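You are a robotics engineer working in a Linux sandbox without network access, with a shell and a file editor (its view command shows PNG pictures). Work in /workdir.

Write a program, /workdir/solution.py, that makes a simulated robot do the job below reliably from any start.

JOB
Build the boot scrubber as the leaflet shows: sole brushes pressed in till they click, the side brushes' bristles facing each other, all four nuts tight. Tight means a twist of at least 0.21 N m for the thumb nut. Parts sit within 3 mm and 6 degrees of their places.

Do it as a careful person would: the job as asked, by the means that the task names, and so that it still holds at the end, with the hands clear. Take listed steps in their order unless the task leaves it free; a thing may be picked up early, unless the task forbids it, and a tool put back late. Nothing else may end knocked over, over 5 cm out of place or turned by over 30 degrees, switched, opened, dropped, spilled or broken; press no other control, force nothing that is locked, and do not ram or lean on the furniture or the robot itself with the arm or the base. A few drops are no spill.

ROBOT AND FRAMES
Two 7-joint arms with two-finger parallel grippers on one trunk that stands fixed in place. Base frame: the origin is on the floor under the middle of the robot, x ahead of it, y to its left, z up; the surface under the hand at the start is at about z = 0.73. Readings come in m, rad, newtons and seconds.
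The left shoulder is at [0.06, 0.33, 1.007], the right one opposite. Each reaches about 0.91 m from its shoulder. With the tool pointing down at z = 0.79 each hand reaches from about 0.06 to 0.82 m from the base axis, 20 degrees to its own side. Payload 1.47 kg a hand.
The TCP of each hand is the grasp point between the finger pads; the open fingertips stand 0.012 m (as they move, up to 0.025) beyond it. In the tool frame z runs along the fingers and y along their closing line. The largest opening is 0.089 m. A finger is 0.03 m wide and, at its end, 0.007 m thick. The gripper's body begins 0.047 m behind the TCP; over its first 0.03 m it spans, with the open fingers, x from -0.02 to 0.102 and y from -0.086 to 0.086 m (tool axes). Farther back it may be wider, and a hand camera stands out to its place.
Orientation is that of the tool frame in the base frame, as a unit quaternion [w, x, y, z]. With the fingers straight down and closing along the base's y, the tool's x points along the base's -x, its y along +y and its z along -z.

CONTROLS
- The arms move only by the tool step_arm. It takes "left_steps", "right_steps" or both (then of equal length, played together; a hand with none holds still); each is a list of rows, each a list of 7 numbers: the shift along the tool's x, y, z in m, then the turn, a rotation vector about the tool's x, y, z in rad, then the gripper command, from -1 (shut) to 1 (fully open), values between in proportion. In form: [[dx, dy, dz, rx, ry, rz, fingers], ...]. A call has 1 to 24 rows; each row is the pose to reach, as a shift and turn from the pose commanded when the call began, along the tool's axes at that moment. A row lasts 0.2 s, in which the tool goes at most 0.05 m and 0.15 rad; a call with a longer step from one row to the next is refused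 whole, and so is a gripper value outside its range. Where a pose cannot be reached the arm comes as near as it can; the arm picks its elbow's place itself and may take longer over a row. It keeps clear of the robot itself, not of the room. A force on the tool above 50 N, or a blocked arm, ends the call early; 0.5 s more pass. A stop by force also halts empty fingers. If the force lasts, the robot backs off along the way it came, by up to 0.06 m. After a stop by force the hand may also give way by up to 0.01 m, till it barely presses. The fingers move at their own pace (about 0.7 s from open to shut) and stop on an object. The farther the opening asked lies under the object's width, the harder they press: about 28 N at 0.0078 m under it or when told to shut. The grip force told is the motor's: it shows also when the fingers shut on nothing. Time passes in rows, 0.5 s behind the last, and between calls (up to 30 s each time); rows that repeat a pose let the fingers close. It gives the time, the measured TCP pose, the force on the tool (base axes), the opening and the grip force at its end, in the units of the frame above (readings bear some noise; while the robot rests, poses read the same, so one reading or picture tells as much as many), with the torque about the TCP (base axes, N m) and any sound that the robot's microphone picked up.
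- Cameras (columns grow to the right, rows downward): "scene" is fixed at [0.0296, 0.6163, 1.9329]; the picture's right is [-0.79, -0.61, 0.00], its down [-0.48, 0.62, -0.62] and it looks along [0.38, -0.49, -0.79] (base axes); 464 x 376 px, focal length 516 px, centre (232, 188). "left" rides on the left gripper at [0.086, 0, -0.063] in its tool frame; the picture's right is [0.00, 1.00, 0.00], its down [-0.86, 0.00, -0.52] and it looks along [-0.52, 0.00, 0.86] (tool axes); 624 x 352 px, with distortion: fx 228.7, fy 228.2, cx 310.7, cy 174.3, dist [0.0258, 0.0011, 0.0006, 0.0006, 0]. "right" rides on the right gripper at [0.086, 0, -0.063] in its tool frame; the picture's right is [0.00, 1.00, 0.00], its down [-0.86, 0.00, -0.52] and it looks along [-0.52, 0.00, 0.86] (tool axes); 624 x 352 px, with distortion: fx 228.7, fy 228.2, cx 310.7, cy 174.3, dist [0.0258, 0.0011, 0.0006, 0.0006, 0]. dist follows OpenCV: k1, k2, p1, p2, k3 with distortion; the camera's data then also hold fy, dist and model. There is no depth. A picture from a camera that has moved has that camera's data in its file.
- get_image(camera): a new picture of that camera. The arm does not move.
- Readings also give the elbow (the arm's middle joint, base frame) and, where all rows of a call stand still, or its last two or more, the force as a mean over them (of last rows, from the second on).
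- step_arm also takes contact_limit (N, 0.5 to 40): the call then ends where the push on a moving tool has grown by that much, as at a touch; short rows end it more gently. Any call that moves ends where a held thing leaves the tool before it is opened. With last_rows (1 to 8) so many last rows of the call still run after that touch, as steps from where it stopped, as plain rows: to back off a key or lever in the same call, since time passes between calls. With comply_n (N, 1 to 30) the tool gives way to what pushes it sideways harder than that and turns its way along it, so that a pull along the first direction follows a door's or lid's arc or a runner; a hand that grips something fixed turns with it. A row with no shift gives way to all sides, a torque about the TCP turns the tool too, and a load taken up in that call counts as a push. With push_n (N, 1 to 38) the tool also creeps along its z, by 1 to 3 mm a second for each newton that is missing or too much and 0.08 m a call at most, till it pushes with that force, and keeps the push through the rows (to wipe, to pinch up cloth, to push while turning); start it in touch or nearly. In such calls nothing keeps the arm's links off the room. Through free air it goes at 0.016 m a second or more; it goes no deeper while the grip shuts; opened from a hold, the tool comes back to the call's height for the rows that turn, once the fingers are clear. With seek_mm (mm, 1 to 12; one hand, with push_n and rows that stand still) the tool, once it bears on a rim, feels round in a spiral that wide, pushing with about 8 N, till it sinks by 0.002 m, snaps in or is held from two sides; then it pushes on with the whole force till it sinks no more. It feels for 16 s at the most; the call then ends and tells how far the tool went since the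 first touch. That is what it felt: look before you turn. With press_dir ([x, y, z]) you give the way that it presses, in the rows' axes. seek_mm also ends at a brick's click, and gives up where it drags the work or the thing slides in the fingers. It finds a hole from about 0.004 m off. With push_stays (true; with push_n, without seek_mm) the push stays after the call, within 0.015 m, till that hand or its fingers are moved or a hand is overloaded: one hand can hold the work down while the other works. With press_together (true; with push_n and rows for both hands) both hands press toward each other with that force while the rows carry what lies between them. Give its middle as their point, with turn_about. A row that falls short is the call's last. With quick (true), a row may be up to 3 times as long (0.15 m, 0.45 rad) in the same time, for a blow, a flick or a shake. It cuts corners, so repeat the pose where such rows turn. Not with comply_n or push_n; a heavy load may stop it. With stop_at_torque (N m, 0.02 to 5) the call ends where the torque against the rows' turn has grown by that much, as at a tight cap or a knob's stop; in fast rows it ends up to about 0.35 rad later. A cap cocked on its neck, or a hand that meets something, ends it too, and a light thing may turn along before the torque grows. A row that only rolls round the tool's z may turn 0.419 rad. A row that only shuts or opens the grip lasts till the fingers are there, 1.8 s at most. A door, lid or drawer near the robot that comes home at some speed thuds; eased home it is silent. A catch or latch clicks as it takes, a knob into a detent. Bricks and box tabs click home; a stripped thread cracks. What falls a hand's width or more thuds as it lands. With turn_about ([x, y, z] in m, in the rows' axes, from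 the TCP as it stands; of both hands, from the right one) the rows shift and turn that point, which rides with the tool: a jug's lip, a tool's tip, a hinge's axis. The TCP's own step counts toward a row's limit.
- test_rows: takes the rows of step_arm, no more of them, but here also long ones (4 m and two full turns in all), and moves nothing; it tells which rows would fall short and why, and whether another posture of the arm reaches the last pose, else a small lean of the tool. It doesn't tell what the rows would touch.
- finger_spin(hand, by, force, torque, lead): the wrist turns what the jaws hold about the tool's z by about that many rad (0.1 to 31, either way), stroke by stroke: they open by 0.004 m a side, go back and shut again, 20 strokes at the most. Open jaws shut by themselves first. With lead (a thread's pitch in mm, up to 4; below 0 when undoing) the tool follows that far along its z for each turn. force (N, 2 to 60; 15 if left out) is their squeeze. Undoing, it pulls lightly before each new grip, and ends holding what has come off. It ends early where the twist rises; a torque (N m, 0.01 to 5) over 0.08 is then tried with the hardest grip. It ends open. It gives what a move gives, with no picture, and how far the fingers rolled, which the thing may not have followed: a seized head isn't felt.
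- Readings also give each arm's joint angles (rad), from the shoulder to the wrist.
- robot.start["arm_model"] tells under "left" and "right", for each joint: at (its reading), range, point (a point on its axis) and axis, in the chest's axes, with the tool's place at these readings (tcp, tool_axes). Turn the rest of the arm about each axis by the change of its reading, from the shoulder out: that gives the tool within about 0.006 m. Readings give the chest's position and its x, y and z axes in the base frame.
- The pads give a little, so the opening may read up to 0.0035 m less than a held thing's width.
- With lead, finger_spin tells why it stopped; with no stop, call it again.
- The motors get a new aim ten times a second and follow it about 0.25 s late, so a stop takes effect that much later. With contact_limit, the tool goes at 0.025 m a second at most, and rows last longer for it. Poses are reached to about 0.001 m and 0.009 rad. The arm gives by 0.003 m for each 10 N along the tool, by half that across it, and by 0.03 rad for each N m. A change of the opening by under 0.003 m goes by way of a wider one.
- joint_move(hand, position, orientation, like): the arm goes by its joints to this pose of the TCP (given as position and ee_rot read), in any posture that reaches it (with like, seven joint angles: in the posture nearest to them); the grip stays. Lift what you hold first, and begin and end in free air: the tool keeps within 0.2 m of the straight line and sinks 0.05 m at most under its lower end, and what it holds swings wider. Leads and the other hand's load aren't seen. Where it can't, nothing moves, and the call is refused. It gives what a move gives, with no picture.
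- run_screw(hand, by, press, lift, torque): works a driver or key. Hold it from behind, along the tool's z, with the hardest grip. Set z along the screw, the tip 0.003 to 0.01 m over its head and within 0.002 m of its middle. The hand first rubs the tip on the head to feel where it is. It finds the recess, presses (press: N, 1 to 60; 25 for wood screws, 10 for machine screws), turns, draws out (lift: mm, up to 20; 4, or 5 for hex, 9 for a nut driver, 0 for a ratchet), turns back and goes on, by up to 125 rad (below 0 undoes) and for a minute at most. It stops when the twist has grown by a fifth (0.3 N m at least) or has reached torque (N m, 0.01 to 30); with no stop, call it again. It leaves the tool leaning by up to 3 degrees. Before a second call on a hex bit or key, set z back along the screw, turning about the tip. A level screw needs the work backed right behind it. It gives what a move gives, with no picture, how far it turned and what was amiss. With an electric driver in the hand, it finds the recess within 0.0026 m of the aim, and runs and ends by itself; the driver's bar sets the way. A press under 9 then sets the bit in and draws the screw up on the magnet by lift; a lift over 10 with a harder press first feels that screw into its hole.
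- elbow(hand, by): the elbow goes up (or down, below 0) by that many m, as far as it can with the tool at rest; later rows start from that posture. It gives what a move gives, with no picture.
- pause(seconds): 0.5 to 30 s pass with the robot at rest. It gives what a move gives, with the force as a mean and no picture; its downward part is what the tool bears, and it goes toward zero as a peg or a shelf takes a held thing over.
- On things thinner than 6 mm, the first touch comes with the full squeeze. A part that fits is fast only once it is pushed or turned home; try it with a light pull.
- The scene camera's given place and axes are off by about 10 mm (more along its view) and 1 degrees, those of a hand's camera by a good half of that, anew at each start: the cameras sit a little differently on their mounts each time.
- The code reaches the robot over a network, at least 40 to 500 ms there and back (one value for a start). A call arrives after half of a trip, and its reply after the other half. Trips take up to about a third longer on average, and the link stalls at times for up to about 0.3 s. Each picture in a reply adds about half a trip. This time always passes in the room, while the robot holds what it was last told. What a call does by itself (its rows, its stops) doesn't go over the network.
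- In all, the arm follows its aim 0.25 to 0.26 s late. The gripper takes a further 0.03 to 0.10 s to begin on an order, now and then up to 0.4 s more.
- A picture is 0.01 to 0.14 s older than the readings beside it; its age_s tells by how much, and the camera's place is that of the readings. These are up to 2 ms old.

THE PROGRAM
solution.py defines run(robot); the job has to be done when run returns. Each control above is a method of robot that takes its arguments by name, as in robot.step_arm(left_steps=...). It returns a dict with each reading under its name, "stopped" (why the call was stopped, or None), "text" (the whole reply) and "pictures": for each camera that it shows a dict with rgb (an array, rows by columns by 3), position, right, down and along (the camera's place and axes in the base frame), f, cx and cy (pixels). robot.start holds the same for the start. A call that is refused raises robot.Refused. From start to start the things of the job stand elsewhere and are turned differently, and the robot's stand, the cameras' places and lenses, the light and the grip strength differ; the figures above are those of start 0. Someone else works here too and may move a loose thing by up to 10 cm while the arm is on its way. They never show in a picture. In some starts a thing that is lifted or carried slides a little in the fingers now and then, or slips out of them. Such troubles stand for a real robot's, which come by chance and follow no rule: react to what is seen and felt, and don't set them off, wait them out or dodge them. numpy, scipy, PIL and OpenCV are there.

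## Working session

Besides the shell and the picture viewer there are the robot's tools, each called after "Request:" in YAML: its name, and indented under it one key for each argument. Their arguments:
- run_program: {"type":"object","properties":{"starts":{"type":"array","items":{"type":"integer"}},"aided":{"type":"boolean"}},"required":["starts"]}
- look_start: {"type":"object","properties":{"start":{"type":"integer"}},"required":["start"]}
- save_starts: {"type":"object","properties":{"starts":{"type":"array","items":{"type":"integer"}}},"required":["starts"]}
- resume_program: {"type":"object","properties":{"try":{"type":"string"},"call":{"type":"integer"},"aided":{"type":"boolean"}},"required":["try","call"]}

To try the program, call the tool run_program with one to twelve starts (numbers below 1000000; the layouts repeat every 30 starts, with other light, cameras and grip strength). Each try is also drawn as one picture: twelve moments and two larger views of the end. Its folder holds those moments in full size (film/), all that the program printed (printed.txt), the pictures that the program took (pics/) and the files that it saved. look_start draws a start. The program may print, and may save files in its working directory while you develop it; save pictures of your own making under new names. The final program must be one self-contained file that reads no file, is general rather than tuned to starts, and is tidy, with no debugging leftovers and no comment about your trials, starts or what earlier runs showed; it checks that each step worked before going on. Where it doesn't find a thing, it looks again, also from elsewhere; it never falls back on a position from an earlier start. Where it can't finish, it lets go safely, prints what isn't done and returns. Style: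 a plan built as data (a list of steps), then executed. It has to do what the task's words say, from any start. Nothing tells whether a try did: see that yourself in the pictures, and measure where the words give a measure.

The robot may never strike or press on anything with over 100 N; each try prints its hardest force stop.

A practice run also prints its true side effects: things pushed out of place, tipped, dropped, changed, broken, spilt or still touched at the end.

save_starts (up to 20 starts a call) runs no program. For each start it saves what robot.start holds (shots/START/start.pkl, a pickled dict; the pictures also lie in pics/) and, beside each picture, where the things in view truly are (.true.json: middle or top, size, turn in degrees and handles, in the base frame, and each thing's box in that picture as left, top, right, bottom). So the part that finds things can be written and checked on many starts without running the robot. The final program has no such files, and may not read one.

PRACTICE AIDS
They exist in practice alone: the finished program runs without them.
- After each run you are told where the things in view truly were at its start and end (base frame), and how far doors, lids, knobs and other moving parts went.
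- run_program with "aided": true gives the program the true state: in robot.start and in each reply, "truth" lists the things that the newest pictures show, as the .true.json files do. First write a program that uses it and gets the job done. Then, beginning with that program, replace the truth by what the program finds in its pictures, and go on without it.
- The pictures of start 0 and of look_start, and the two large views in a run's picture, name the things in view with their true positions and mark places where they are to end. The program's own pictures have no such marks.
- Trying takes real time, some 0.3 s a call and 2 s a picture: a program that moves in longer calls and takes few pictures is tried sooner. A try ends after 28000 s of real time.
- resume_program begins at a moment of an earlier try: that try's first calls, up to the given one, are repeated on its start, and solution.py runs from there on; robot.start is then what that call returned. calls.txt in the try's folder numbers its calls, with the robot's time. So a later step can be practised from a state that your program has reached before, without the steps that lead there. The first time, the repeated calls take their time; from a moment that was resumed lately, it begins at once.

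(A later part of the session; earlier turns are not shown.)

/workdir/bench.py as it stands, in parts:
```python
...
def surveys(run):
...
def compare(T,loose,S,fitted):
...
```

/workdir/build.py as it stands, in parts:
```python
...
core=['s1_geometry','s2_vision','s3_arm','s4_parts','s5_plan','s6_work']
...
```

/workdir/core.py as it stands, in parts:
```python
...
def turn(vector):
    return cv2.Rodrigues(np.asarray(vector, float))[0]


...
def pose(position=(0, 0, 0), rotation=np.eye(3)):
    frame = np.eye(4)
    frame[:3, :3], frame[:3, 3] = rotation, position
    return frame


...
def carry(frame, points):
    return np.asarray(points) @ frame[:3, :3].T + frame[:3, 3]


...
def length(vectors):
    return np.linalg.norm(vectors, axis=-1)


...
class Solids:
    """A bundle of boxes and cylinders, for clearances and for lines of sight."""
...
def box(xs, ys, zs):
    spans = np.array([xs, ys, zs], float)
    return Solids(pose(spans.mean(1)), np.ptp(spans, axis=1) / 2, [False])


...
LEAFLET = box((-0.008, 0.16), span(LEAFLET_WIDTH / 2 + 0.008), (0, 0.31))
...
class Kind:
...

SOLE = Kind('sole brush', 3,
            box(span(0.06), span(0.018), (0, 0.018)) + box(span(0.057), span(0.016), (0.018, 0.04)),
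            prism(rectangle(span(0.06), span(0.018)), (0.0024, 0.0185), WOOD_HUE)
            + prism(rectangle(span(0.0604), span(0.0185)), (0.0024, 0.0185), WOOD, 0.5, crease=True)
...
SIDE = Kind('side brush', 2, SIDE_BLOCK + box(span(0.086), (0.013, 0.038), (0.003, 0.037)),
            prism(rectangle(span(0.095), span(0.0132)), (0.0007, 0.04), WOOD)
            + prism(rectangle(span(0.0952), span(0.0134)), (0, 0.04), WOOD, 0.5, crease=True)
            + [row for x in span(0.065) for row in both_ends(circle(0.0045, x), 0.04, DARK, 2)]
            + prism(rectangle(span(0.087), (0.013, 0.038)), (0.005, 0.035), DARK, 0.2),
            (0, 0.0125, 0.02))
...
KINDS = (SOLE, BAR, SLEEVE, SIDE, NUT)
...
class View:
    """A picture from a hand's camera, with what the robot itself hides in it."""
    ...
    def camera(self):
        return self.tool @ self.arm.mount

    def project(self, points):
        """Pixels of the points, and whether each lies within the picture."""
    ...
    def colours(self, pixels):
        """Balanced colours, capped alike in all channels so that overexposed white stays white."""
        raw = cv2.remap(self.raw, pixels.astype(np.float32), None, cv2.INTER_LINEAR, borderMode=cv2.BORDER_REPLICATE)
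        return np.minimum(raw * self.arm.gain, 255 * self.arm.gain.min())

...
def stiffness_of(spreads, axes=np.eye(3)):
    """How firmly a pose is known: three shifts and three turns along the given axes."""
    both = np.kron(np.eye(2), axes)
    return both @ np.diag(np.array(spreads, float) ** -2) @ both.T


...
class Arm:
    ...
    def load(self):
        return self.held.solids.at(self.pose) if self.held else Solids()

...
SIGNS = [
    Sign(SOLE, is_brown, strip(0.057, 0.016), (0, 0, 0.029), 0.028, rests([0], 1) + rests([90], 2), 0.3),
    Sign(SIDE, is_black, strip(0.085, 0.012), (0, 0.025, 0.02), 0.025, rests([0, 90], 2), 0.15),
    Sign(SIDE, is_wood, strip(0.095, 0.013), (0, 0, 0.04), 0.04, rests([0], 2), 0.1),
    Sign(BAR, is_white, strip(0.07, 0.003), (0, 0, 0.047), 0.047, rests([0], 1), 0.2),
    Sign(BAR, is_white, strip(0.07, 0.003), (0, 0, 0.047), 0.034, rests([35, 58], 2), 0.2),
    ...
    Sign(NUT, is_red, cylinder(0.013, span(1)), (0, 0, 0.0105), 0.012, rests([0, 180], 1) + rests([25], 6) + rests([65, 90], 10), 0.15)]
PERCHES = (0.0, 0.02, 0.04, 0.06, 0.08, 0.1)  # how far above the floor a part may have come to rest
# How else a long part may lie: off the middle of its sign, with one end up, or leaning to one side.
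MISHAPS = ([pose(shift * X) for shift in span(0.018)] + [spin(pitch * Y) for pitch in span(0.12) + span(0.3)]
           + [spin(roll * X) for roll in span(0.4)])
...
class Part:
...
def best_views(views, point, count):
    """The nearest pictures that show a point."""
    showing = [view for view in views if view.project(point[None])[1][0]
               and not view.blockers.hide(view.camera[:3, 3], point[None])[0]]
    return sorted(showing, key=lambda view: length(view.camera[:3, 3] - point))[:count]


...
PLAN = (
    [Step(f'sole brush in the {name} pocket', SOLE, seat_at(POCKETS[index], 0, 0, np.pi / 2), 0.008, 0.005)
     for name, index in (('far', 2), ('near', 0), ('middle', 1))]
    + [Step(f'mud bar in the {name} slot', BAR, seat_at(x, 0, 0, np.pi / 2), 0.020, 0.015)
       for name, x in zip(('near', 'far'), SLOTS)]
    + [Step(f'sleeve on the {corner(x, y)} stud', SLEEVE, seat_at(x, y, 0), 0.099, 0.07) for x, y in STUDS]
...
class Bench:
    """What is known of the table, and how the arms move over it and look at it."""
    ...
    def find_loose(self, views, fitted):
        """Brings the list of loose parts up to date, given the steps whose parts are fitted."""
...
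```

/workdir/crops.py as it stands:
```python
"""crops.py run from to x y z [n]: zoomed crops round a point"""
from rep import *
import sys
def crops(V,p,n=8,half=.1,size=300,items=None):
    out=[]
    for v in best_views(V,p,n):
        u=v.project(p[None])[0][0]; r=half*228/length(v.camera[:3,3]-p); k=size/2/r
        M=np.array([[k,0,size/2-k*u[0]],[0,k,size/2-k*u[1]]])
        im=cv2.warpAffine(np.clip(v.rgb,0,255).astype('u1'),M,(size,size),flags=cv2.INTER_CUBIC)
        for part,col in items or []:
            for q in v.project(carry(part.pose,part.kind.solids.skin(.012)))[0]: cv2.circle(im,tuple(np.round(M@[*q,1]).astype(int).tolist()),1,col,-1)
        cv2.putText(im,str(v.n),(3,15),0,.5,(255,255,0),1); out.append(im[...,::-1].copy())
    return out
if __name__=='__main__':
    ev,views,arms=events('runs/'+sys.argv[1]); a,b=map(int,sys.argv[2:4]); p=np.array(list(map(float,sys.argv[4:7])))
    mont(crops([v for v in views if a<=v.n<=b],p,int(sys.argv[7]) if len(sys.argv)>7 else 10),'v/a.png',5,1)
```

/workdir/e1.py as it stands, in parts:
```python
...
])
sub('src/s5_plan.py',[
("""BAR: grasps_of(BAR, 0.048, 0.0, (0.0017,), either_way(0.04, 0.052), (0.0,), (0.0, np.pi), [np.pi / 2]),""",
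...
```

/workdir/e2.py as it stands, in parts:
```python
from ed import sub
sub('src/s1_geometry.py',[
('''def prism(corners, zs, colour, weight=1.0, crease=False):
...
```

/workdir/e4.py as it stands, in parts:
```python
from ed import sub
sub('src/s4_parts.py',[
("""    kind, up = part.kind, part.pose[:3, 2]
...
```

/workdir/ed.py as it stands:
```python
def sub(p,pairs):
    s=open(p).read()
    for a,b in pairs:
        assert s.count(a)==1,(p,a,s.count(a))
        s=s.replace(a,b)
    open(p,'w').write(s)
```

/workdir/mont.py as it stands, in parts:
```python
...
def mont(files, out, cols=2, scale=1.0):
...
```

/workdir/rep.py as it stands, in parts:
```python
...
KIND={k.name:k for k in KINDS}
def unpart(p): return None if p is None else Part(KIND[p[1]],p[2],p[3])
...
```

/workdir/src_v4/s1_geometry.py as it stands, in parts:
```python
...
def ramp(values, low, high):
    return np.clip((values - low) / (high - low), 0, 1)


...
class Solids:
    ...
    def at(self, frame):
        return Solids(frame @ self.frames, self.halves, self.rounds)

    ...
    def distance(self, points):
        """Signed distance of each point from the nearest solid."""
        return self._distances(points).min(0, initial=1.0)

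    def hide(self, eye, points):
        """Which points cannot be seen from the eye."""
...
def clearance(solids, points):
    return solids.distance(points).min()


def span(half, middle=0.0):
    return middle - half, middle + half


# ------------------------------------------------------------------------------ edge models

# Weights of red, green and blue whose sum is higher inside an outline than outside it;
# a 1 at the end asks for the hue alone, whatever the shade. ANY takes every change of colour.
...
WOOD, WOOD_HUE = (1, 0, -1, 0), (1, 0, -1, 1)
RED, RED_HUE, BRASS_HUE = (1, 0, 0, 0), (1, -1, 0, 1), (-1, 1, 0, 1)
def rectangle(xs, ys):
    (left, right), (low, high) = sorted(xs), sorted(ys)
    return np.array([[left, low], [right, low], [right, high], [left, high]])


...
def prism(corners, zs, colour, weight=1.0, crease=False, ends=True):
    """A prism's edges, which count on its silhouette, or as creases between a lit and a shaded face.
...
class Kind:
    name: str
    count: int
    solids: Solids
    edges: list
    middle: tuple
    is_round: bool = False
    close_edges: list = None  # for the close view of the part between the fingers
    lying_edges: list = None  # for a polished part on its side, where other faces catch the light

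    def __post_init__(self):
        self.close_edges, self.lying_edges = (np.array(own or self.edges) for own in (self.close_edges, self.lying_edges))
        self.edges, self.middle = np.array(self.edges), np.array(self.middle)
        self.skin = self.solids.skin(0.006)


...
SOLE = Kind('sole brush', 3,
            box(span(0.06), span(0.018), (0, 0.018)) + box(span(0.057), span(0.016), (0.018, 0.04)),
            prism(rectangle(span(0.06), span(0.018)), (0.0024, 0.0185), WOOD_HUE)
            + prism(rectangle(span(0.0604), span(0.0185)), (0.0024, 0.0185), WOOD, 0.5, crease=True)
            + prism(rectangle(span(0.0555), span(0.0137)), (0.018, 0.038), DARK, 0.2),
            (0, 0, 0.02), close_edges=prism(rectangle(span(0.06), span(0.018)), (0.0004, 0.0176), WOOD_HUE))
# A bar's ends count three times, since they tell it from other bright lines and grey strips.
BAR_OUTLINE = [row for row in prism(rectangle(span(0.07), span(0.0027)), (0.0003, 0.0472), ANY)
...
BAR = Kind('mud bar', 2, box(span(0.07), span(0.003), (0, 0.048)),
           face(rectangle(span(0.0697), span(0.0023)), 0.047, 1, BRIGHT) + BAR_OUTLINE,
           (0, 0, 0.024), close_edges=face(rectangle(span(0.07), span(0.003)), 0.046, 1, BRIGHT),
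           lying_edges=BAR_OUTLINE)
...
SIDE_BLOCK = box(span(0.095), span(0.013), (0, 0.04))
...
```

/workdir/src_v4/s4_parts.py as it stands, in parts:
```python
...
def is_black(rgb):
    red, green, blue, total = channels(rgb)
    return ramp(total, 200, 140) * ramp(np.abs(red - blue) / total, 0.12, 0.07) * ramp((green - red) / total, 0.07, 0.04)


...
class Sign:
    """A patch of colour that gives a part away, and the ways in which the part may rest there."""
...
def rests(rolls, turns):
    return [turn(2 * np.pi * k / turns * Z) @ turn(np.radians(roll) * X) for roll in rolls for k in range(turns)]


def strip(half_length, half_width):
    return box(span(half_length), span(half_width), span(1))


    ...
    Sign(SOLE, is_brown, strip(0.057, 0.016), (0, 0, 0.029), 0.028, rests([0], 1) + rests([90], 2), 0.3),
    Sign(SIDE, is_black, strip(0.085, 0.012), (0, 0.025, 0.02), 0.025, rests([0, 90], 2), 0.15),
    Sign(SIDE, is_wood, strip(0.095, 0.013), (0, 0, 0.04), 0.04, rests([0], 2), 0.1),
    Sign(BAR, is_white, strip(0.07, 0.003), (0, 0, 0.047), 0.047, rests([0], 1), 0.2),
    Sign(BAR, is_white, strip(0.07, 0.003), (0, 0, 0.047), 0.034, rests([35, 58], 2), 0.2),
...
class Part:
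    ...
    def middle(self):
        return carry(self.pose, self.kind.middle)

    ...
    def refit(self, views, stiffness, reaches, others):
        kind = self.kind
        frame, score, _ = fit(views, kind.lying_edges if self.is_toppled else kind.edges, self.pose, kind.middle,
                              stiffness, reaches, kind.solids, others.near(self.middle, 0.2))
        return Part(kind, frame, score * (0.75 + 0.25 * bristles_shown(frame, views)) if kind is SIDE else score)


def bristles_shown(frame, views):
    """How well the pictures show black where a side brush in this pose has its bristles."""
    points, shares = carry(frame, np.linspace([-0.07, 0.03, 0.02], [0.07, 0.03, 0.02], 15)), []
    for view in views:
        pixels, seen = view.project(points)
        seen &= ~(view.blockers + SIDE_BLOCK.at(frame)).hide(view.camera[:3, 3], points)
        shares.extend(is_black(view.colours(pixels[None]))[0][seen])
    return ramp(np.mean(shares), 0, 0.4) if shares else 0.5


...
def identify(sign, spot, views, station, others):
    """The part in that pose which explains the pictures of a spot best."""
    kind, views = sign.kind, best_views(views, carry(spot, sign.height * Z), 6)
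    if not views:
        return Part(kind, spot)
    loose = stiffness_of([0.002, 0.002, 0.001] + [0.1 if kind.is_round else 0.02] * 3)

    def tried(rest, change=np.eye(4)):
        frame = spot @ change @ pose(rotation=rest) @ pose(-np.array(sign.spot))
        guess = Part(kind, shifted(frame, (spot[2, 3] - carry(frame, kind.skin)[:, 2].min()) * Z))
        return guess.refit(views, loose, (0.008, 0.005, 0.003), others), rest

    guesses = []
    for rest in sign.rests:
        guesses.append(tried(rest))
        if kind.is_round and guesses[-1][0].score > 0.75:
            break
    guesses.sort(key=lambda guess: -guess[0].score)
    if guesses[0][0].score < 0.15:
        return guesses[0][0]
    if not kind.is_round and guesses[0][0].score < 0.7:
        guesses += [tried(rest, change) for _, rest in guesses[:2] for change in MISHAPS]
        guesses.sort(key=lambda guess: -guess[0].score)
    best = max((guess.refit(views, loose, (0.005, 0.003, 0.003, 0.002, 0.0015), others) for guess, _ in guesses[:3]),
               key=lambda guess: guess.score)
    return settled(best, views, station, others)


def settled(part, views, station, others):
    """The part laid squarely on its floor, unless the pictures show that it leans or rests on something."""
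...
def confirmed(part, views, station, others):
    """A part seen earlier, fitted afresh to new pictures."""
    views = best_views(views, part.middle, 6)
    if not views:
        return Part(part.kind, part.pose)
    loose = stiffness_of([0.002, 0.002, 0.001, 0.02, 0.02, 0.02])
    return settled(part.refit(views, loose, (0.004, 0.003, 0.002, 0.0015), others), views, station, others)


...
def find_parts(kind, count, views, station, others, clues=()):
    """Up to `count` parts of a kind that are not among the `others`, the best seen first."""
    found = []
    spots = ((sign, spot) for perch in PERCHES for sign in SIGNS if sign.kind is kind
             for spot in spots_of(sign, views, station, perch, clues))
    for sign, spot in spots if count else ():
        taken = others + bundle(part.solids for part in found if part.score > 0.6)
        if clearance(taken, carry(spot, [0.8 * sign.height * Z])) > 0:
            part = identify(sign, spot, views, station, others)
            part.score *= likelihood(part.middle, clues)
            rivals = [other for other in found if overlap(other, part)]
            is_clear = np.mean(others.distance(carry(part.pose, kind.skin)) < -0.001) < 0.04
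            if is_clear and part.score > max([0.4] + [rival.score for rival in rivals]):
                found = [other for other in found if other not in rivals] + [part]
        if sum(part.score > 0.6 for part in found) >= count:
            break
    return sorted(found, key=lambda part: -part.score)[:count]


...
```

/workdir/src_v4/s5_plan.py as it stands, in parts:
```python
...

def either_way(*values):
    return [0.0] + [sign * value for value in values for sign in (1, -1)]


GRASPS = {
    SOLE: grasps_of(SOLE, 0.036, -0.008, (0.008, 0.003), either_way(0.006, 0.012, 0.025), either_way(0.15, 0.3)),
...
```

View /workdir/v/a.png

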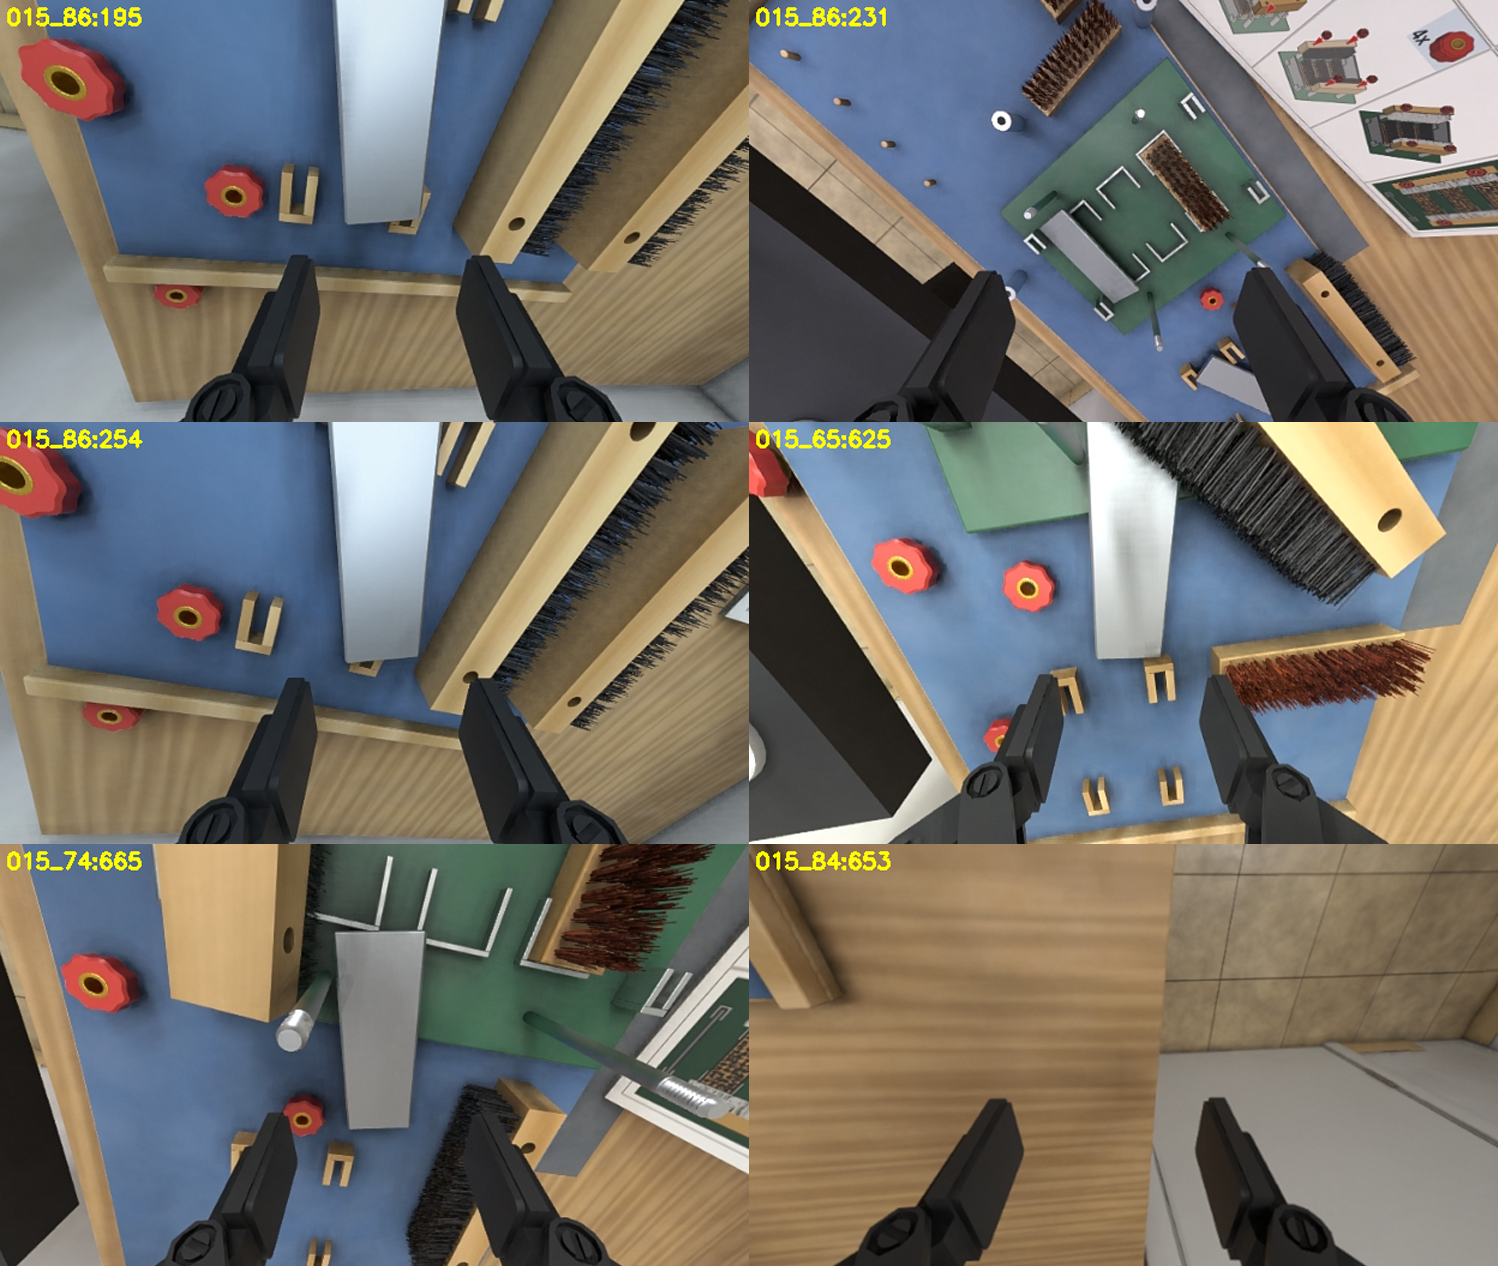

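```bash
cd /workdir; export OMP_NUM_THREADS=1 OPENBLAS_NUM_THREADS=1; cat > mkcases.py <<'E'
"""stores surveys in which a part was dropped, one file a case"""
from bench import *
import os
os.makedirs('cases',exist_ok=True)
for run in sys.argv[1:]:
    seen=[]
    for n,V,T,before,st,fitted in surveys(run):
        if not seen: seen=[(NAME[p[1]],unpart(p).middle) for p in before['loose']]; first=True
        for kind in KINDS:
            new=[t for t in T if t['name']==NAME[kind.name] and not any(a==t['name'] and length(c-t['centre'])<.008 for a,c in seen)
                 and not any(s.kind is kind and length((carry(st['station']@s.seat,kind.middle)-t['centre'])[:2])<.005 for s in PLAN)]
            if new:
                seen+=[(t['name'],np.array(t['centre'])) for t in new]
                pk=[dict(arm=v.arm.name,jpg=cv2.imencode('.png',v.raw)[1],mount=v.arm.mount,bias=v.arm.bias,gain=v.arm.gain,blockers=(v.blockers.frames,v.blockers.halves,v.blockers.rounds),stated=v.stated,focal=v.focal,centre=v.centre,lens=v.lens,n=v.n) for v in V]
                pickle.dump((kind.name,pk,T,before,[PLAN.index(s) for s in fitted],new),open(f'cases/{run[:4]}{run[9:]}_{n}_{kind.name[:3]}.pkl','wb'))
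E
cat > b2.py <<'E'
"""b2.py glob...: re-runs the search on stored cases"""
from bench import *
import types,glob
def case(f):
    name,pk,T,before,fitted,new=pickle.load(open(f,'rb')); V=[]
    for p in pk:
        v=View.__new__(View); v.arm=types.SimpleNamespace(mount=p['mount'],bias=p['bias'],gain=p['gain']); v.raw=cv2.imdecode(p['jpg'],1).astype('f4'); v.blockers=Solids(*p['blockers'])
        v.stated,v.focal,v.centre,v.lens,v.n=p['stated'],p['focal'],p['centre'],p['lens'],p['n']; V.append(v)
    b=Bench.__new__(Bench); b.station=before['station']; b.leaflet=Solids(before['leaflet'],LEAFLET.halves,[False]); b.done=[PLAN[i] for i in fitted]
    b.loose=[unpart(p) for p in before['loose']]; b.astray=[unpart(p) for p in before.get('astray',[])]
    return KIND[name],V,T,b,new
def errors(kind,T,b):
    T=[t for t in T if t['name']==NAME[kind.name]]
    for t in T:
        if kind is SIDE and t['tilt']>90: t['tilt']=180-t['tilt']
    P=[p for p in b.loose if p.kind is kind]
    P=[Part(kind,p.pose@pose(.04*Z,turn(np.pi*Y)),p.score) if kind is SIDE and p.tilt>np.pi/2 else p for p in P]
    return compare(T,P,b.station,b.done)
if __name__=='__main__':
  import core
  for f in sorted(x for g in sys.argv[1:] for x in glob.glob(f'cases/{g}.pkl')):
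    kind,V,T,b,new=case(f); t0=time.time(); core.KINDS=(kind,); b.find_loose(V,b.done); o=errors(kind,T,b); ok=[]
    for t in new:
        p=min([p for p in b.loose if p.kind is kind],key=lambda p:length(p.middle-t['centre']),default=None)
        if p: ok.append('t%.0f/%.0f e%.1f s%.2f'%(t['tilt'],np.degrees(p.tilt),1e3*length(p.middle-t['centre']),p.score))
    print(f[6:-4],'%.0fs'%(time.time()-t0),' | '.join(o) or 'ok '+' '.join(ok),flush=True)
E
python mkcases.py $(cd runs; ls -d 015_* 013_* 014_* | grep -v 71) 2>&1 | tail -3; ls cases | sed 's/.*_//' | sort | uniq -c; du -sh cases; df -h . | tail -1
```

```text
    if name=='>find_loose': before=st; fitted=[PLAN[x[1]] for x in args[1]]
                                                                   ~~~~^^^
IndexError: list index out of range
4.0K	cases
/dev/vda        252G  5.8G   76G   8% /
```

```bash
cd /workdir; export OMP_NUM_THREADS=1 OPENBLAS_NUM_THREADS=1; sed -i "s/if name=='>find_loose': before=st; fitted=\[PLAN\[x\[1\]\] for x in args\[1\]\]/if name=='>find_loose': before=st; fitted=[PLAN[x[1]] for x in args[1]] if len(args)>1 else [PLAN[i] for i in st['done']]/" bench.py; (python mkcases.py $(cd runs; ls -d 015_* | grep -v 71) 2>&1 | tail -3) & python mkcases.py $(cd runs; ls -d 013_* 014_* ) 2>&1 | tail -3; wait;  ls cases | sed 's/.*_//' | sort | uniq -c; du -sh cases; (python b2.py '*sid' > v/o1.txt 2>&1 &  python b2.py '*sol' > v/o2.txt 2>&1; wait); cat v/o1.txt v/o2.txt
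```

```text
     31 mud.pkl
     47 sid.pkl
      8 sle.pkl
     30 sol.pkl
     13 thu.pkl
525M	cases
Still running in the background as job /tmp/bash_jobs.1000/41320fb32998 (pid 9638).
```

```bash
cd /workdir; sleep 60; cat v/o1.txt v/o2.txt | cut -c1-170
```

```text
013_13_264_sid 5s ok t0/0 e0.4 s0.88
013_13_317_sid 5s ok t0/0 e0.8 s0.86
013_55_287_sid 1s ok t0/0 e0.9 s0.88
015_60_260_sid 15s ok t14/14 e0.5 s0.83
015_60_301_sid 23s ok t7/7 e0.8 s0.83
015_62_126_sid 6s ok t0/0 e0.9 s0.90
015_62_84_sid 7s ok t11/11 e0.8 s0.87
015_65_186_sid 8s ok t9/9 e0.9 s0.91
015_65_227_sid 6s ok t6/6 e0.8 s0.88
015_65_476_sid 9s ok t7/7 e0.8 s0.86
015_68_257_sid 6s ok t0/0 e0.7 s0.87
015_68_298_sid 7s ok t0/0 e0.8 s0.85 t8/8 e0.6 s0.79
015_68_345_sid 1s ok t0/0 e0.2 s0.89
015_68_428_sid 0s ok t0/0 e0.6 s0.93
015_68_529_sid 1s ok t0/0 e0.7 s0.91
015_68_591_sid 5s ok t20/19 e0.8 s0.79
015_68_632_sid 10s ok t50/50 e0.6 s0.87
015_74_310_sid 69s side [-58   8 804] y-180 t78: MISS
015_74_353_sid 93s side [-58   8 804] y-180 t78: MISS
015_74_391_sid 129s side [-58   8 804] y-180 t78: MISS
015_74_443_sid 92s side [-47  30 788] y-163 t80: MISS | side [  70 -237  762] y-180 t0: off 4 t9 s0.75
015_74_551_sid 109s side [-94  13 783] y0 t75: MISS
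013_15_80_sol 26s sole [-21 189 760] y103 t98: off 2 t90 s0.51 | sole [-325  321   18] y68 t98: MISS
013_40_71_sol 8s ok t0/0 e0.6 s0.71
013_55_70_sol 7s ok t0/0 e1.0 s0.77
015_60_83_sol 9s sole [  2 149 764] y165 t76: off 1 t64 s0.63
015_62_276_sol 8s ok t0/0 e0.7 s0.86
015_62_319_sol 44s ok t0/2 e2.1 s0.52
015_65_398_sol 1s ok t0/0 e0.3 s0.71
015_65_476_sol 1s sole [-176   10  762] y90 t0: off 11 t0 s0.55
015_65_559_sol 8s ok t0/0 e0.4 s0.72
015_65_622_sol 40s sole [ 37  12 798] y120 t29: MISS
015_68_428_sol 0s sole [-38 109 770] y158 t98: MISS | GHOST sole [ 62   0 772] s0.60
015_68_81_sol 34s sole [-30 113 770] y171 t98: off 17 t18 s0.43
015_74_130_sol 1s ok t0/0 e0.2 s0.79
015_74_501_sol 38s ok t0/2 e0.6 s0.60
015_74_551_sol 0s ok t0/0 e0.9 s0.78
015_74_84_sol 9s ok t0/2 e3.1 s0.69
015_77_496_sol 34s sole [ 24  67 828] y4 t22: MISS
015_77_531_sol 36s ok t0/0 e0.6 s0.76
015_77_81_sol 6s ok t0/0 e0.2 s0.80
015_80_291_sol 8s ok t0/0 e0.2 s0.65
015_82_557_sol 5s ok t0/2 e2.7 s0.74
015_82_81_sol 7s ok t6/5 e0.7 s0.80
015_84_110_sol 8s ok t8/6 e0.8 s0.67
015_84_462_sol 7s ok t0/0 e0.5 s0.71
015_84_67_sol 5s ok t0/0 e0.4 s0.79
015_86_84_sol 6s ok t0/3 e2.2 s0.74
015_89_363_sol 9s ok t5/4 e2.4 s0.69
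015_89_411_sol 1s ok t0/0 e0.4 s0.65
015_89_457_sol 1s ok t0/0 e0.4 s0.72
015_89_508_sol 1s ok t0/0 e3.2 s0.58
```

```bash
cd /workdir; export OMP_NUM_THREADS=1 OPENBLAS_NUM_THREADS=1; kill -- -$(cat /tmp/bash_jobs.1000/41320fb32998/pid); cat > e.py <<'E'
from ed import sub
sub('src/s1_geometry.py',[
("""    lying_edges: list = None  # for a polished part on its side, where other faces catch the light
""","""    lying_edges: list = None  # for the part on its side, where other faces catch the light
"""),
("""            (0, 0, 0.02), close_edges=prism(rectangle(span(0.06), span(0.018)), (0.0004, 0.0176), WOOD_HUE))
""","""            (0, 0, 0.02), close_edges=prism(rectangle(span(0.06), span(0.018)), (0.0004, 0.0176), WOOD_HUE),
            lying_edges=prism(rectangle(span(0.0597), span(0.0176)), (0.0004, 0.0178), RED)
            + prism(rectangle(span(0.06), span(0.018)), (0, 0.018), RED, 0.5, crease=True)
            + prism(rectangle(span(0.0555), span(0.0137)), (0.018, 0.038), WOOD_HUE, 0.2))
"""),
])
sub('src/s4_parts.py',[
("""    Sign(SIDE, is_black,""","""    Sign(SOLE, is_wood, strip(0.06, 0.009), (0, 0.018, 0.009), 0.036, rests([90], 2), 0.25),
    Sign(SIDE, is_black,"""),
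("""    Sign(BAR, is_white, strip(0.07, 0.003), (0, 0, 0.047), 0.047,""","""    Sign(SIDE, is_wood, strip(0.095, 0.02), (0, -0.013, 0.02), 0.051, rests([-90], 1) + rests([-65], 2), 0.3),
    Sign(BAR, is_white, strip(0.07, 0.003), (0, 0, 0.047), 0.047,"""),
("""        return Part(kind, frame, score * (0.75 + 0.25 * bristles_shown(frame, views)) if kind is SIDE else score)


def bristles_shown(frame, views):
    \"\"\"How well the pictures show black where a side brush in this pose has its bristles.\"\"\"
    points, shares = carry(frame, np.linspace([-0.07, 0.03, 0.02], [0.07, 0.03, 0.02], 15)), []
    for view in views:
        pixels, seen = view.project(points)
        seen &= ~(view.blockers + SIDE_BLOCK.at(frame)).hide(view.camera[:3, 3], points)
        shares.extend(is_black(view.colours(pixels[None]))[0][seen])
    return ramp(np.mean(shares), 0, 0.4) if shares else 0.5
""","""        if kind is SIDE:
            score *= 0.75 + 0.25 * colour_shown(is_black, [(0.03, 0.02)], SIDE_BLOCK, frame, views)
        if kind is BAR:
            lines = [(0, 0.0481), (0, -0.0001), (0.0031, 0.024), (-0.0031, 0.024)]
            score *= 0.6 + 0.4 * colour_shown(is_steel, lines, BAR.solids, frame, views)
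        return Part(kind, frame, score)

    def sought(self, views, stiffness, others):
        \"\"\"The part fitted afresh. Its long edges would match just as well if it had shifted along them.\"\"\"
        shifts = [0.0] if self.kind.is_round else either_way(0.008, 0.016)
        fits = [Part(self.kind, self.pose @ pose(shift * X)).refit(views, stiffness, (0.004, 0.003, 0.002, 0.0015), others)
                for shift in shifts]
        return max(fits, key=lambda part: part.score + 0.04 * (part is fits[0]))


def colour_shown(test, lines, body, frame, views):
    \"\"\"How well the pictures show a colour along some lines, given by y and z, on a long part.\"\"\"
    points, shares = carry(frame, [[x, y, z] for y, z in lines for x in np.linspace(-0.065, 0.065, 14)]), []
    for view in views:
        pixels, seen = view.project(points)
        seen &= ~(view.blockers + body.at(frame)).hide(view.camera[:3, 3], points)
        shares.extend(test(view.colours(pixels[None]))[0][seen])
    return ramp(np.mean(shares), 0, 0.3) if shares else 0.5
"""),
("""    return settled(part.refit(views, loose, (0.004, 0.003, 0.002, 0.0015), others), views, station, others)
""","""    return settled(part.sought(views, loose, others), views, station, others)
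"""),
("""            is_clear = np.mean(others.distance(carry(part.pose, kind.skin)) < -0.001) < 0.04
""","""            is_clear = (np.mean(others.distance(carry(part.pose, kind.skin)) < -0.001) < 0.04
                        and clearance(others, part.middle[None]) > 0)
"""),
("""    return settled(best, views, station, others)
""","""    if not kind.is_round:
        best = best.sought(views, stiffness_of([0.002] * 3 + [0.08, 0.03, 0.03], best.pose[:3, :3]), others)
    return settled(best, views, station, others)
"""),
])
sub('src/s5_plan.py',[("""def either_way(*values):
    return [0.0] + [sign * value for value in values for sign in (1, -1)]


""","")])
sub('src/s1_geometry.py',[("""def span(half, middle=0.0):
    return middle - half, middle + half
""","""def span(half, middle=0.0):
    return middle - half, middle + half


def either_way(*values):
    return [0.0] + [sign * value for value in values for sign in (1, -1)]
""")])
E
python e.py; python build.py; (timeout 560 python b2.py '015_74_310_sid' '015_74_551_sid' '015_77_303_sid' '015_84_284_sid' '015_89_233_sid' '015_89_363_sid' '015_84_373_sid' '015_89_457_sid' > v/o1.txt 2>&1 &  timeout 560 python b2.py '013_15_80_sol' '015_60_83_sol' '015_65_476_sol' '015_65_622_sol' '015_68_81_sol' '015_77_496_sol' '015_74_84_sol' '015_82_557_sol' '015_89_508_sol' '015_89_363_sol' 015_62_319_sol > v/o2.txt 2>&1; wait); cat v/o1.txt v/o2.txt
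```

```text
015_74_310_sid 26s ok t78/79 e0.3 s0.74
015_74_551_sid 31s ok t75/75 e1.5 s0.70
015_77_303_sid 37s ok t76/77 e0.7 s0.75
015_84_284_sid 42s ok t76/77 e0.4 s0.72
015_84_373_sid 51s ok t0/0 e0.2 s0.86
015_89_233_sid 40s ok t83/98 e0.4 s0.72
015_89_363_sid 40s ok t0/0 e0.9 s0.91 t88/93 e0.4 s0.73
015_89_457_sid 34s ok t90/90 e1.1 s0.68
013_15_80_sol 45s sole [-21 189 760] y103 t98: off 2 t90 s0.60 | sole [-325  321   18] y68 t98: MISS
015_60_83_sol 10s ok t76/79 e1.5 s0.73
015_62_319_sol 53s ok t0/2 e2.5 s0.52
015_65_476_sol 3s ok t0/0 e0.6 s0.72
015_65_622_sol 72s sole [ 37  12 798] y120 t29: MISS | GHOST sole [  54 -111  785] s0.56
015_68_81_sol 14s sole [-30 113 770] y171 t98: off 4 t90 s0.63
015_74_84_sol 14s ok t0/1 e2.8 s0.69
015_77_496_sol 59s ok t22/21 e1.2 s0.42
015_82_557_sol 7s ok t0/1 e2.4 s0.74
015_89_363_sol 11s ok t5/4 e2.9 s0.70
015_89_508_sol 2s ok t0/0 e0.2 s0.76
```

```bash
cd /workdir; export OMP_NUM_THREADS=1 OPENBLAS_NUM_THREADS=1; cat > b3.py <<'E'
"""b3.py n cases...: shows the result of the search on the crops"""
from b2 import *
from crops import crops
import core
ims=[]; N=int(sys.argv[1])
for f in sys.argv[2:]:
    kind,V,T,b,new=case(f'cases/{f}.pkl'); core.KINDS=(kind,); b.find_loose(V,b.done); t=new[-1]; c=np.array(t['centre'])
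    P=[p for p in b.loose if p.kind is kind]; p=min(P,key=lambda p:length(p.middle-c),default=None)
    if p: print(f,'true',t['centre'],t['yaw'],t['tilt'],'err',((p.middle-c)*1e3).round(1),'x',p.pose[:3,0].round(2),'up',p.pose[:3,2].round(2),'s%.2f'%p.score)
    cs=crops(V,c,N,half=.05 if kind.is_round else .11,size=250,items=[(p,(255,255,0)) for p in P]); ims+=cs+[0*cs[0]]*(N-len(cs))
mont(ims,'v/a.png',6,1)
E
python b3.py 3 015_74_84_sol 015_82_557_sol 015_62_319_sol 015_68_81_sol 015_65_622_sol 015_77_496_sol & timeout 570 python b2.py '*mud' > v/o1.txt 2>&1; wait; cat v/o1.txt | cut -c1-170
```

```text
015_74_84_sol true [0.542, -0.049, 0.78] 110.0 0 err [ 0.5 -0.6 -2.7] x [-0.34  0.94 -0.01] up [-0.01  0.01  1.  ] s0.69
015_82_557_sol true [0.523, 0.143, 0.78] 90.0 0 err [ 0.3  0.5 -2.3] x [ 0.01  1.   -0.  ] up [-0.02  0.    1.  ] s0.74
015_62_319_sol true [0.455, 0.012, 0.802] 126.0 0 err [-0.  -0.8 -2.3] x [-0.58  0.81  0.03] up [-0.01 -0.04  1.  ] s0.52
015_68_81_sol true [0.535, -0.042, 0.77] 171.0 98 err [ 0.  -2.7  2.4] x [ 0.99 -0.16  0.01] up [-0.16 -0.99 -0.  ] s0.63
015_65_622_sol true [0.502, -0.093, 0.798] 120.0 29 err [  17.3 -122.4  -13.3] x [-0.72  0.68  0.12] up [0.66 0.64 0.39] s0.56
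015_77_496_sol true [0.539, 0.062, 0.828] 4.0 22 err [-0.4 -0.4 -1.1] x [ 0.94  0.06 -0.33] up [0.32 0.15 0.93] s0.42
013_55_185_mud 7s ok t7/6 e1.2 s0.80
013_55_217_mud 17s mud  [ 105 -133  775] y-83 t7: MISS | GHOST mud  [176 170 731] s0.65
013_55_287_mud 35s ok t62/61 e0.8 s0.75
015_60_152_mud 14s ok t2/0 e2.0 s0.72
015_60_194_mud 28s ok t90/89 e0.3 s0.87
015_65_124_mud 7s ok t6/6 e1.3 s0.77
015_65_186_mud 18s ok t89/89 e0.1 s0.71
015_65_82_mud 8s ok t4/5 e2.2 s0.70
015_68_148_mud 8s ok t8/8 e1.4 s0.75
015_68_193_mud 9s ok t12/12 e1.5 s0.74
015_68_591_mud 10s mud  [103  -9 768] y-90 t129: off 0 t49 s0.73
015_74_206_mud 8s ok t5/5 e1.5 s0.73
015_74_248_mud 9s ok t8/8 e1.0 s0.76
015_74_310_mud 14s ok t92/87 e1.1 s0.73
015_77_148_mud 9s ok t4/4 e1.4 s0.73
015_77_193_mud 25s ok t95/82 e1.0 s0.82
015_77_234_mud 13s ok t8/8 e2.2 s0.75
015_82_145_mud 11s ok t5/4 e1.0 s0.71
015_82_186_mud 8s ok t5/5 e1.6 s0.73
015_82_617_mud 10s ok t7/7 e1.0 s0.69
015_82_659_mud 4s ok t0/0 e0.5 s0.66
015_84_178_mud 6s ok t6/5 e0.8 s0.76
015_84_219_mud 6s ok t0/0 e0.3 s0.71
015_84_284_mud 6s ok t34/30 e1.2 s0.69
015_84_529_mud 83s mud  [ 24  -9 807] y-14 t30: MISS | GHOST mud  [ 123 -109  874] s0.66
015_84_649_mud 96s mud  [123   7 767] y-52 t71: MISS | GHOST mud  [135 130 846] s0.45
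015_86_151_mud 17s ok t109/66 e1.3 s0.84
015_86_192_mud 26s ok t90/85 e0.5 s0.78
015_86_251_mud 21s ok t90/88 e1.8 s0.74
015_89_126_mud 8s ok t0/0 e0.5 s0.77
015_89_82_mud 8s ok t0/0 e0.4 s0.74
```

View /workdir/v/a.png

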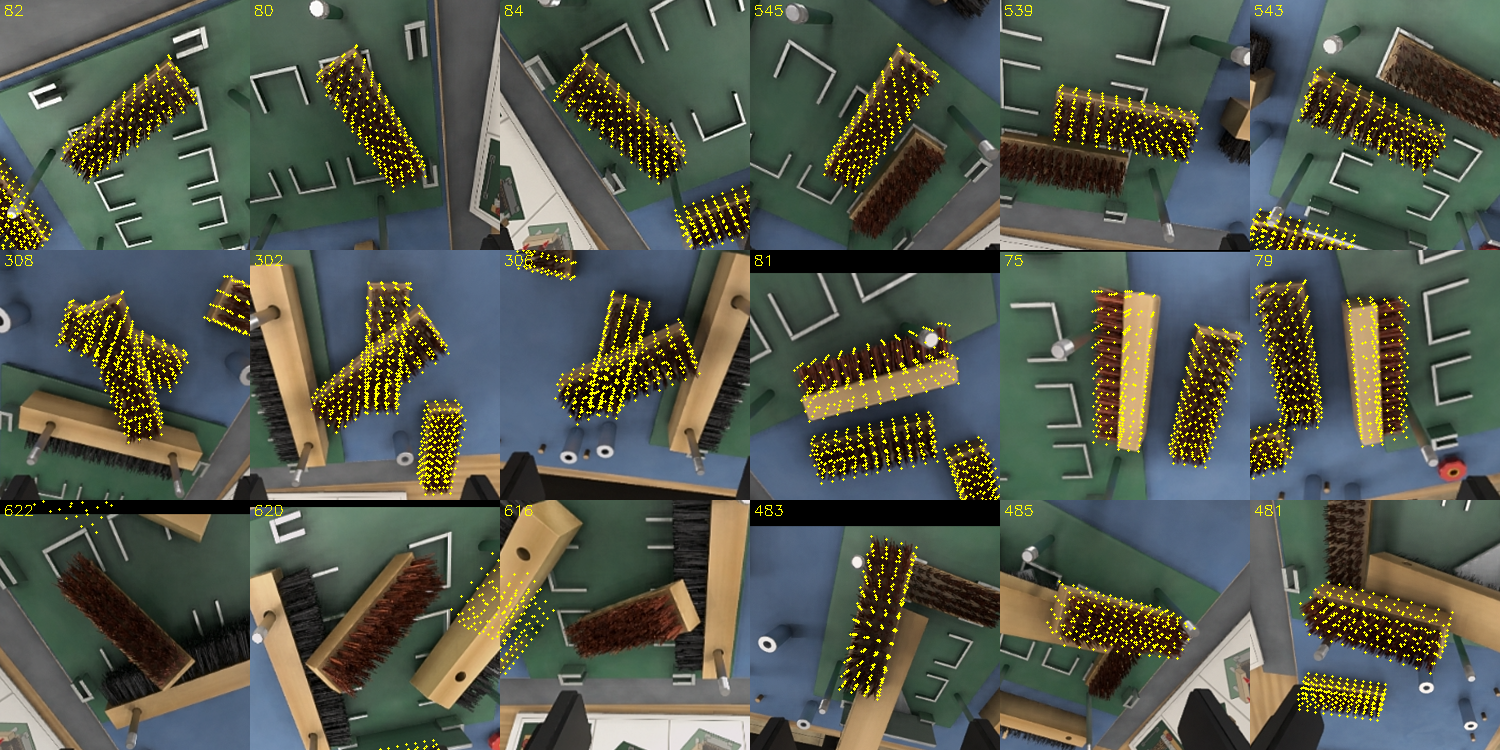

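```bash
cd /workdir; export OMP_NUM_THREADS=1 OPENBLAS_NUM_THREADS=1; cat > e.py <<'E'
from ed import sub
sub('src/s4_parts.py',[
("""        if kind is SIDE:
            score *= 0.75 + 0.25 * colour_shown(is_black, [(0.03, 0.02)], SIDE_BLOCK, frame, views)
        if kind is BAR:
            lines = [(0, 0.0481), (0, -0.0001), (0.0031, 0.024), (-0.0031, 0.024)]
            score *= 0.6 + 0.4 * colour_shown(is_steel, lines, BAR.solids, frame, views)
        return Part(kind, frame, score)
""","""        return Part(kind, frame, score * (0.7 + 0.3 * colour_shown(*STRIPES[kind], frame, views)) if kind in STRIPES else score)
"""),
("""PERCHES =""","""# Along which lines, given by y and z, a long part has a telling colour, and what of it may hide them.
STRIPES = {SOLE: (is_brown, [(0, 0.032)], SOLE_BLOCK), SIDE: (is_black, [(0.03, 0.02)], SIDE_BLOCK),
           BAR: (is_steel, [(0, 0.0481), (0, -0.0001), (0.0031, 0.024), (-0.0031, 0.024)], BAR.solids)}
PERCHES ="""),
("""    \"\"\"How well the pictures show a colour along some lines, given by y and z, on a long part.\"\"\"
""","""    \"\"\"How well the pictures show a stripe of colour on a long part in some pose.\"\"\"
"""),
("np.linspace(-0.065, 0.065, 14)","np.linspace(-0.05, 0.05, 14)"),
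("span(0.12) + span(0.3)]","either_way(0.12, 0.3, 0.5)[1:]]"),
])
sub('src/s1_geometry.py',[("""SOLE = Kind('sole brush', 3,
            box(span(0.06), span(0.018), (0, 0.018)) + box(span(0.057), span(0.016), (0.018, 0.04)),
""","""SOLE_BLOCK = box(span(0.06), span(0.018), (0, 0.018))
SOLE = Kind('sole brush', 3, SOLE_BLOCK + box(span(0.057), span(0.016), (0.018, 0.04)),
""")])
E
python e.py; python build.py; cat > b4.py <<'E'
"""b4.py case: lists all candidates of the search"""
from b2 import *
from crops import crops
import core
_id=core.identify
for f in sys.argv[1:]:
    kind,V,T,b,new=case(f'cases/{f}.pkl'); core.KINDS=(kind,); c=np.array(new[-1]['centre']); G=[]
    def ident(sign,spot,views,station,others):
        p=_id(sign,spot,views,station,others); d=length(p.middle-c)
        if d<.05 or p.score>.5: print('  sign',SIGNS.index(sign),'spot',((spot[:3,3]-station[:3,3])*1e3).round(),'->',((p.middle-station[:3,3])*1e3).round(),'d%.0f t%.0f s%.2f'%(d*1e3,np.degrees(p.tilt),p.score),len(best_views(views,p.middle,6)))
        return p
    core.identify=ident; print(f,((c-b.station[:3,3])*1e3).round(),new[-1]['yaw'],new[-1]['tilt'],[((p.middle-b.station[:3,3])*1e3).round() for p in b.astray]); b.find_loose(V,b.done)
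    P=[p for p in b.loose if p.kind is kind]; p=min(P,key=lambda p:p.score,default=None)
    mont(crops(V,c,6,half=.11,size=250,items=[(p,(255,255,0)) for p in P])+(crops(V,p.middle,6,half=.11,size=250,items=[(p,(255,255,0))]) if p else []),f'v/{f}.png',6,1)
E
python b4.py 015_84_649_mud > v/o1.txt & python b4.py 015_84_529_mud 013_55_217_mud >v/o2.txt; wait; cat v/o1.txt v/o2.txt; python mont.py v/a.png 1 1 v/015_84_649_mud.png v/015_84_529_mud.png v/013_55_217_mud.png
```

```text
015_84_649_mud [123.   7. 767.] -52.0 71 [array([  14., -101.,  853.]), array([  12., -360.,  788.]), array([ -0., 271., 762.]), array([  71., -240.,  753.]), array([ 72.,   6., 840.])]
  sign 6 spot [172.  73. 730.] -> [191.  68. 751.] d93 t61 s0.67 5
  sign 7 spot [120.   9. 752.] -> [124.   7. 769.] d2 t111 s0.79 6
  sign 6 spot [166.  83. 750.] -> [194.  65. 756.] d93 t80 s0.65 5
  sign 7 spot [120.   9. 772.] -> [123.   1. 785.] d19 t71 s0.34 6
  sign 7 spot [116.   3. 792.] -> [121.  -0. 792.] d26 t99 s0.32 6
015_84_529_mud [ 24.  -9. 807.] -14.0 30 [array([  14., -101.,  853.]), array([  12., -360.,  788.]), array([ -0., 271., 762.]), array([  71., -240.,  753.]), array([ 47., -12., 828.])]
  sign 6 spot [160. -53. 730.] -> [182. -36. 743.] d173 t57 s0.56 5
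  sign 6 spot [158.  -5. 750.] -> [189. -26. 743.] d178 t96 s0.65 5
  sign 5 spot [ 256. -185.  810.] -> [ 238. -171.  831.] d269 t6 s0.68 2
  sign 6 spot [ 128. -103.  832.] -> [ 128. -108.  863.] d154 t19 s0.51 2
  sign 5 spot [ 118. -113.  852.] -> [ 123. -109.  874.] d156 t18 s0.67 2
013_55_217_mud [ 105. -133.  775.] -83.0 7 []
  sign 6 spot [-116.    3.  752.] -> [-127.    2.  775.] d268 t19 s0.75 3
  sign 7 spot [172. 169. 730.] -> [176. 170. 731.] d314 t97 s0.65 5
```

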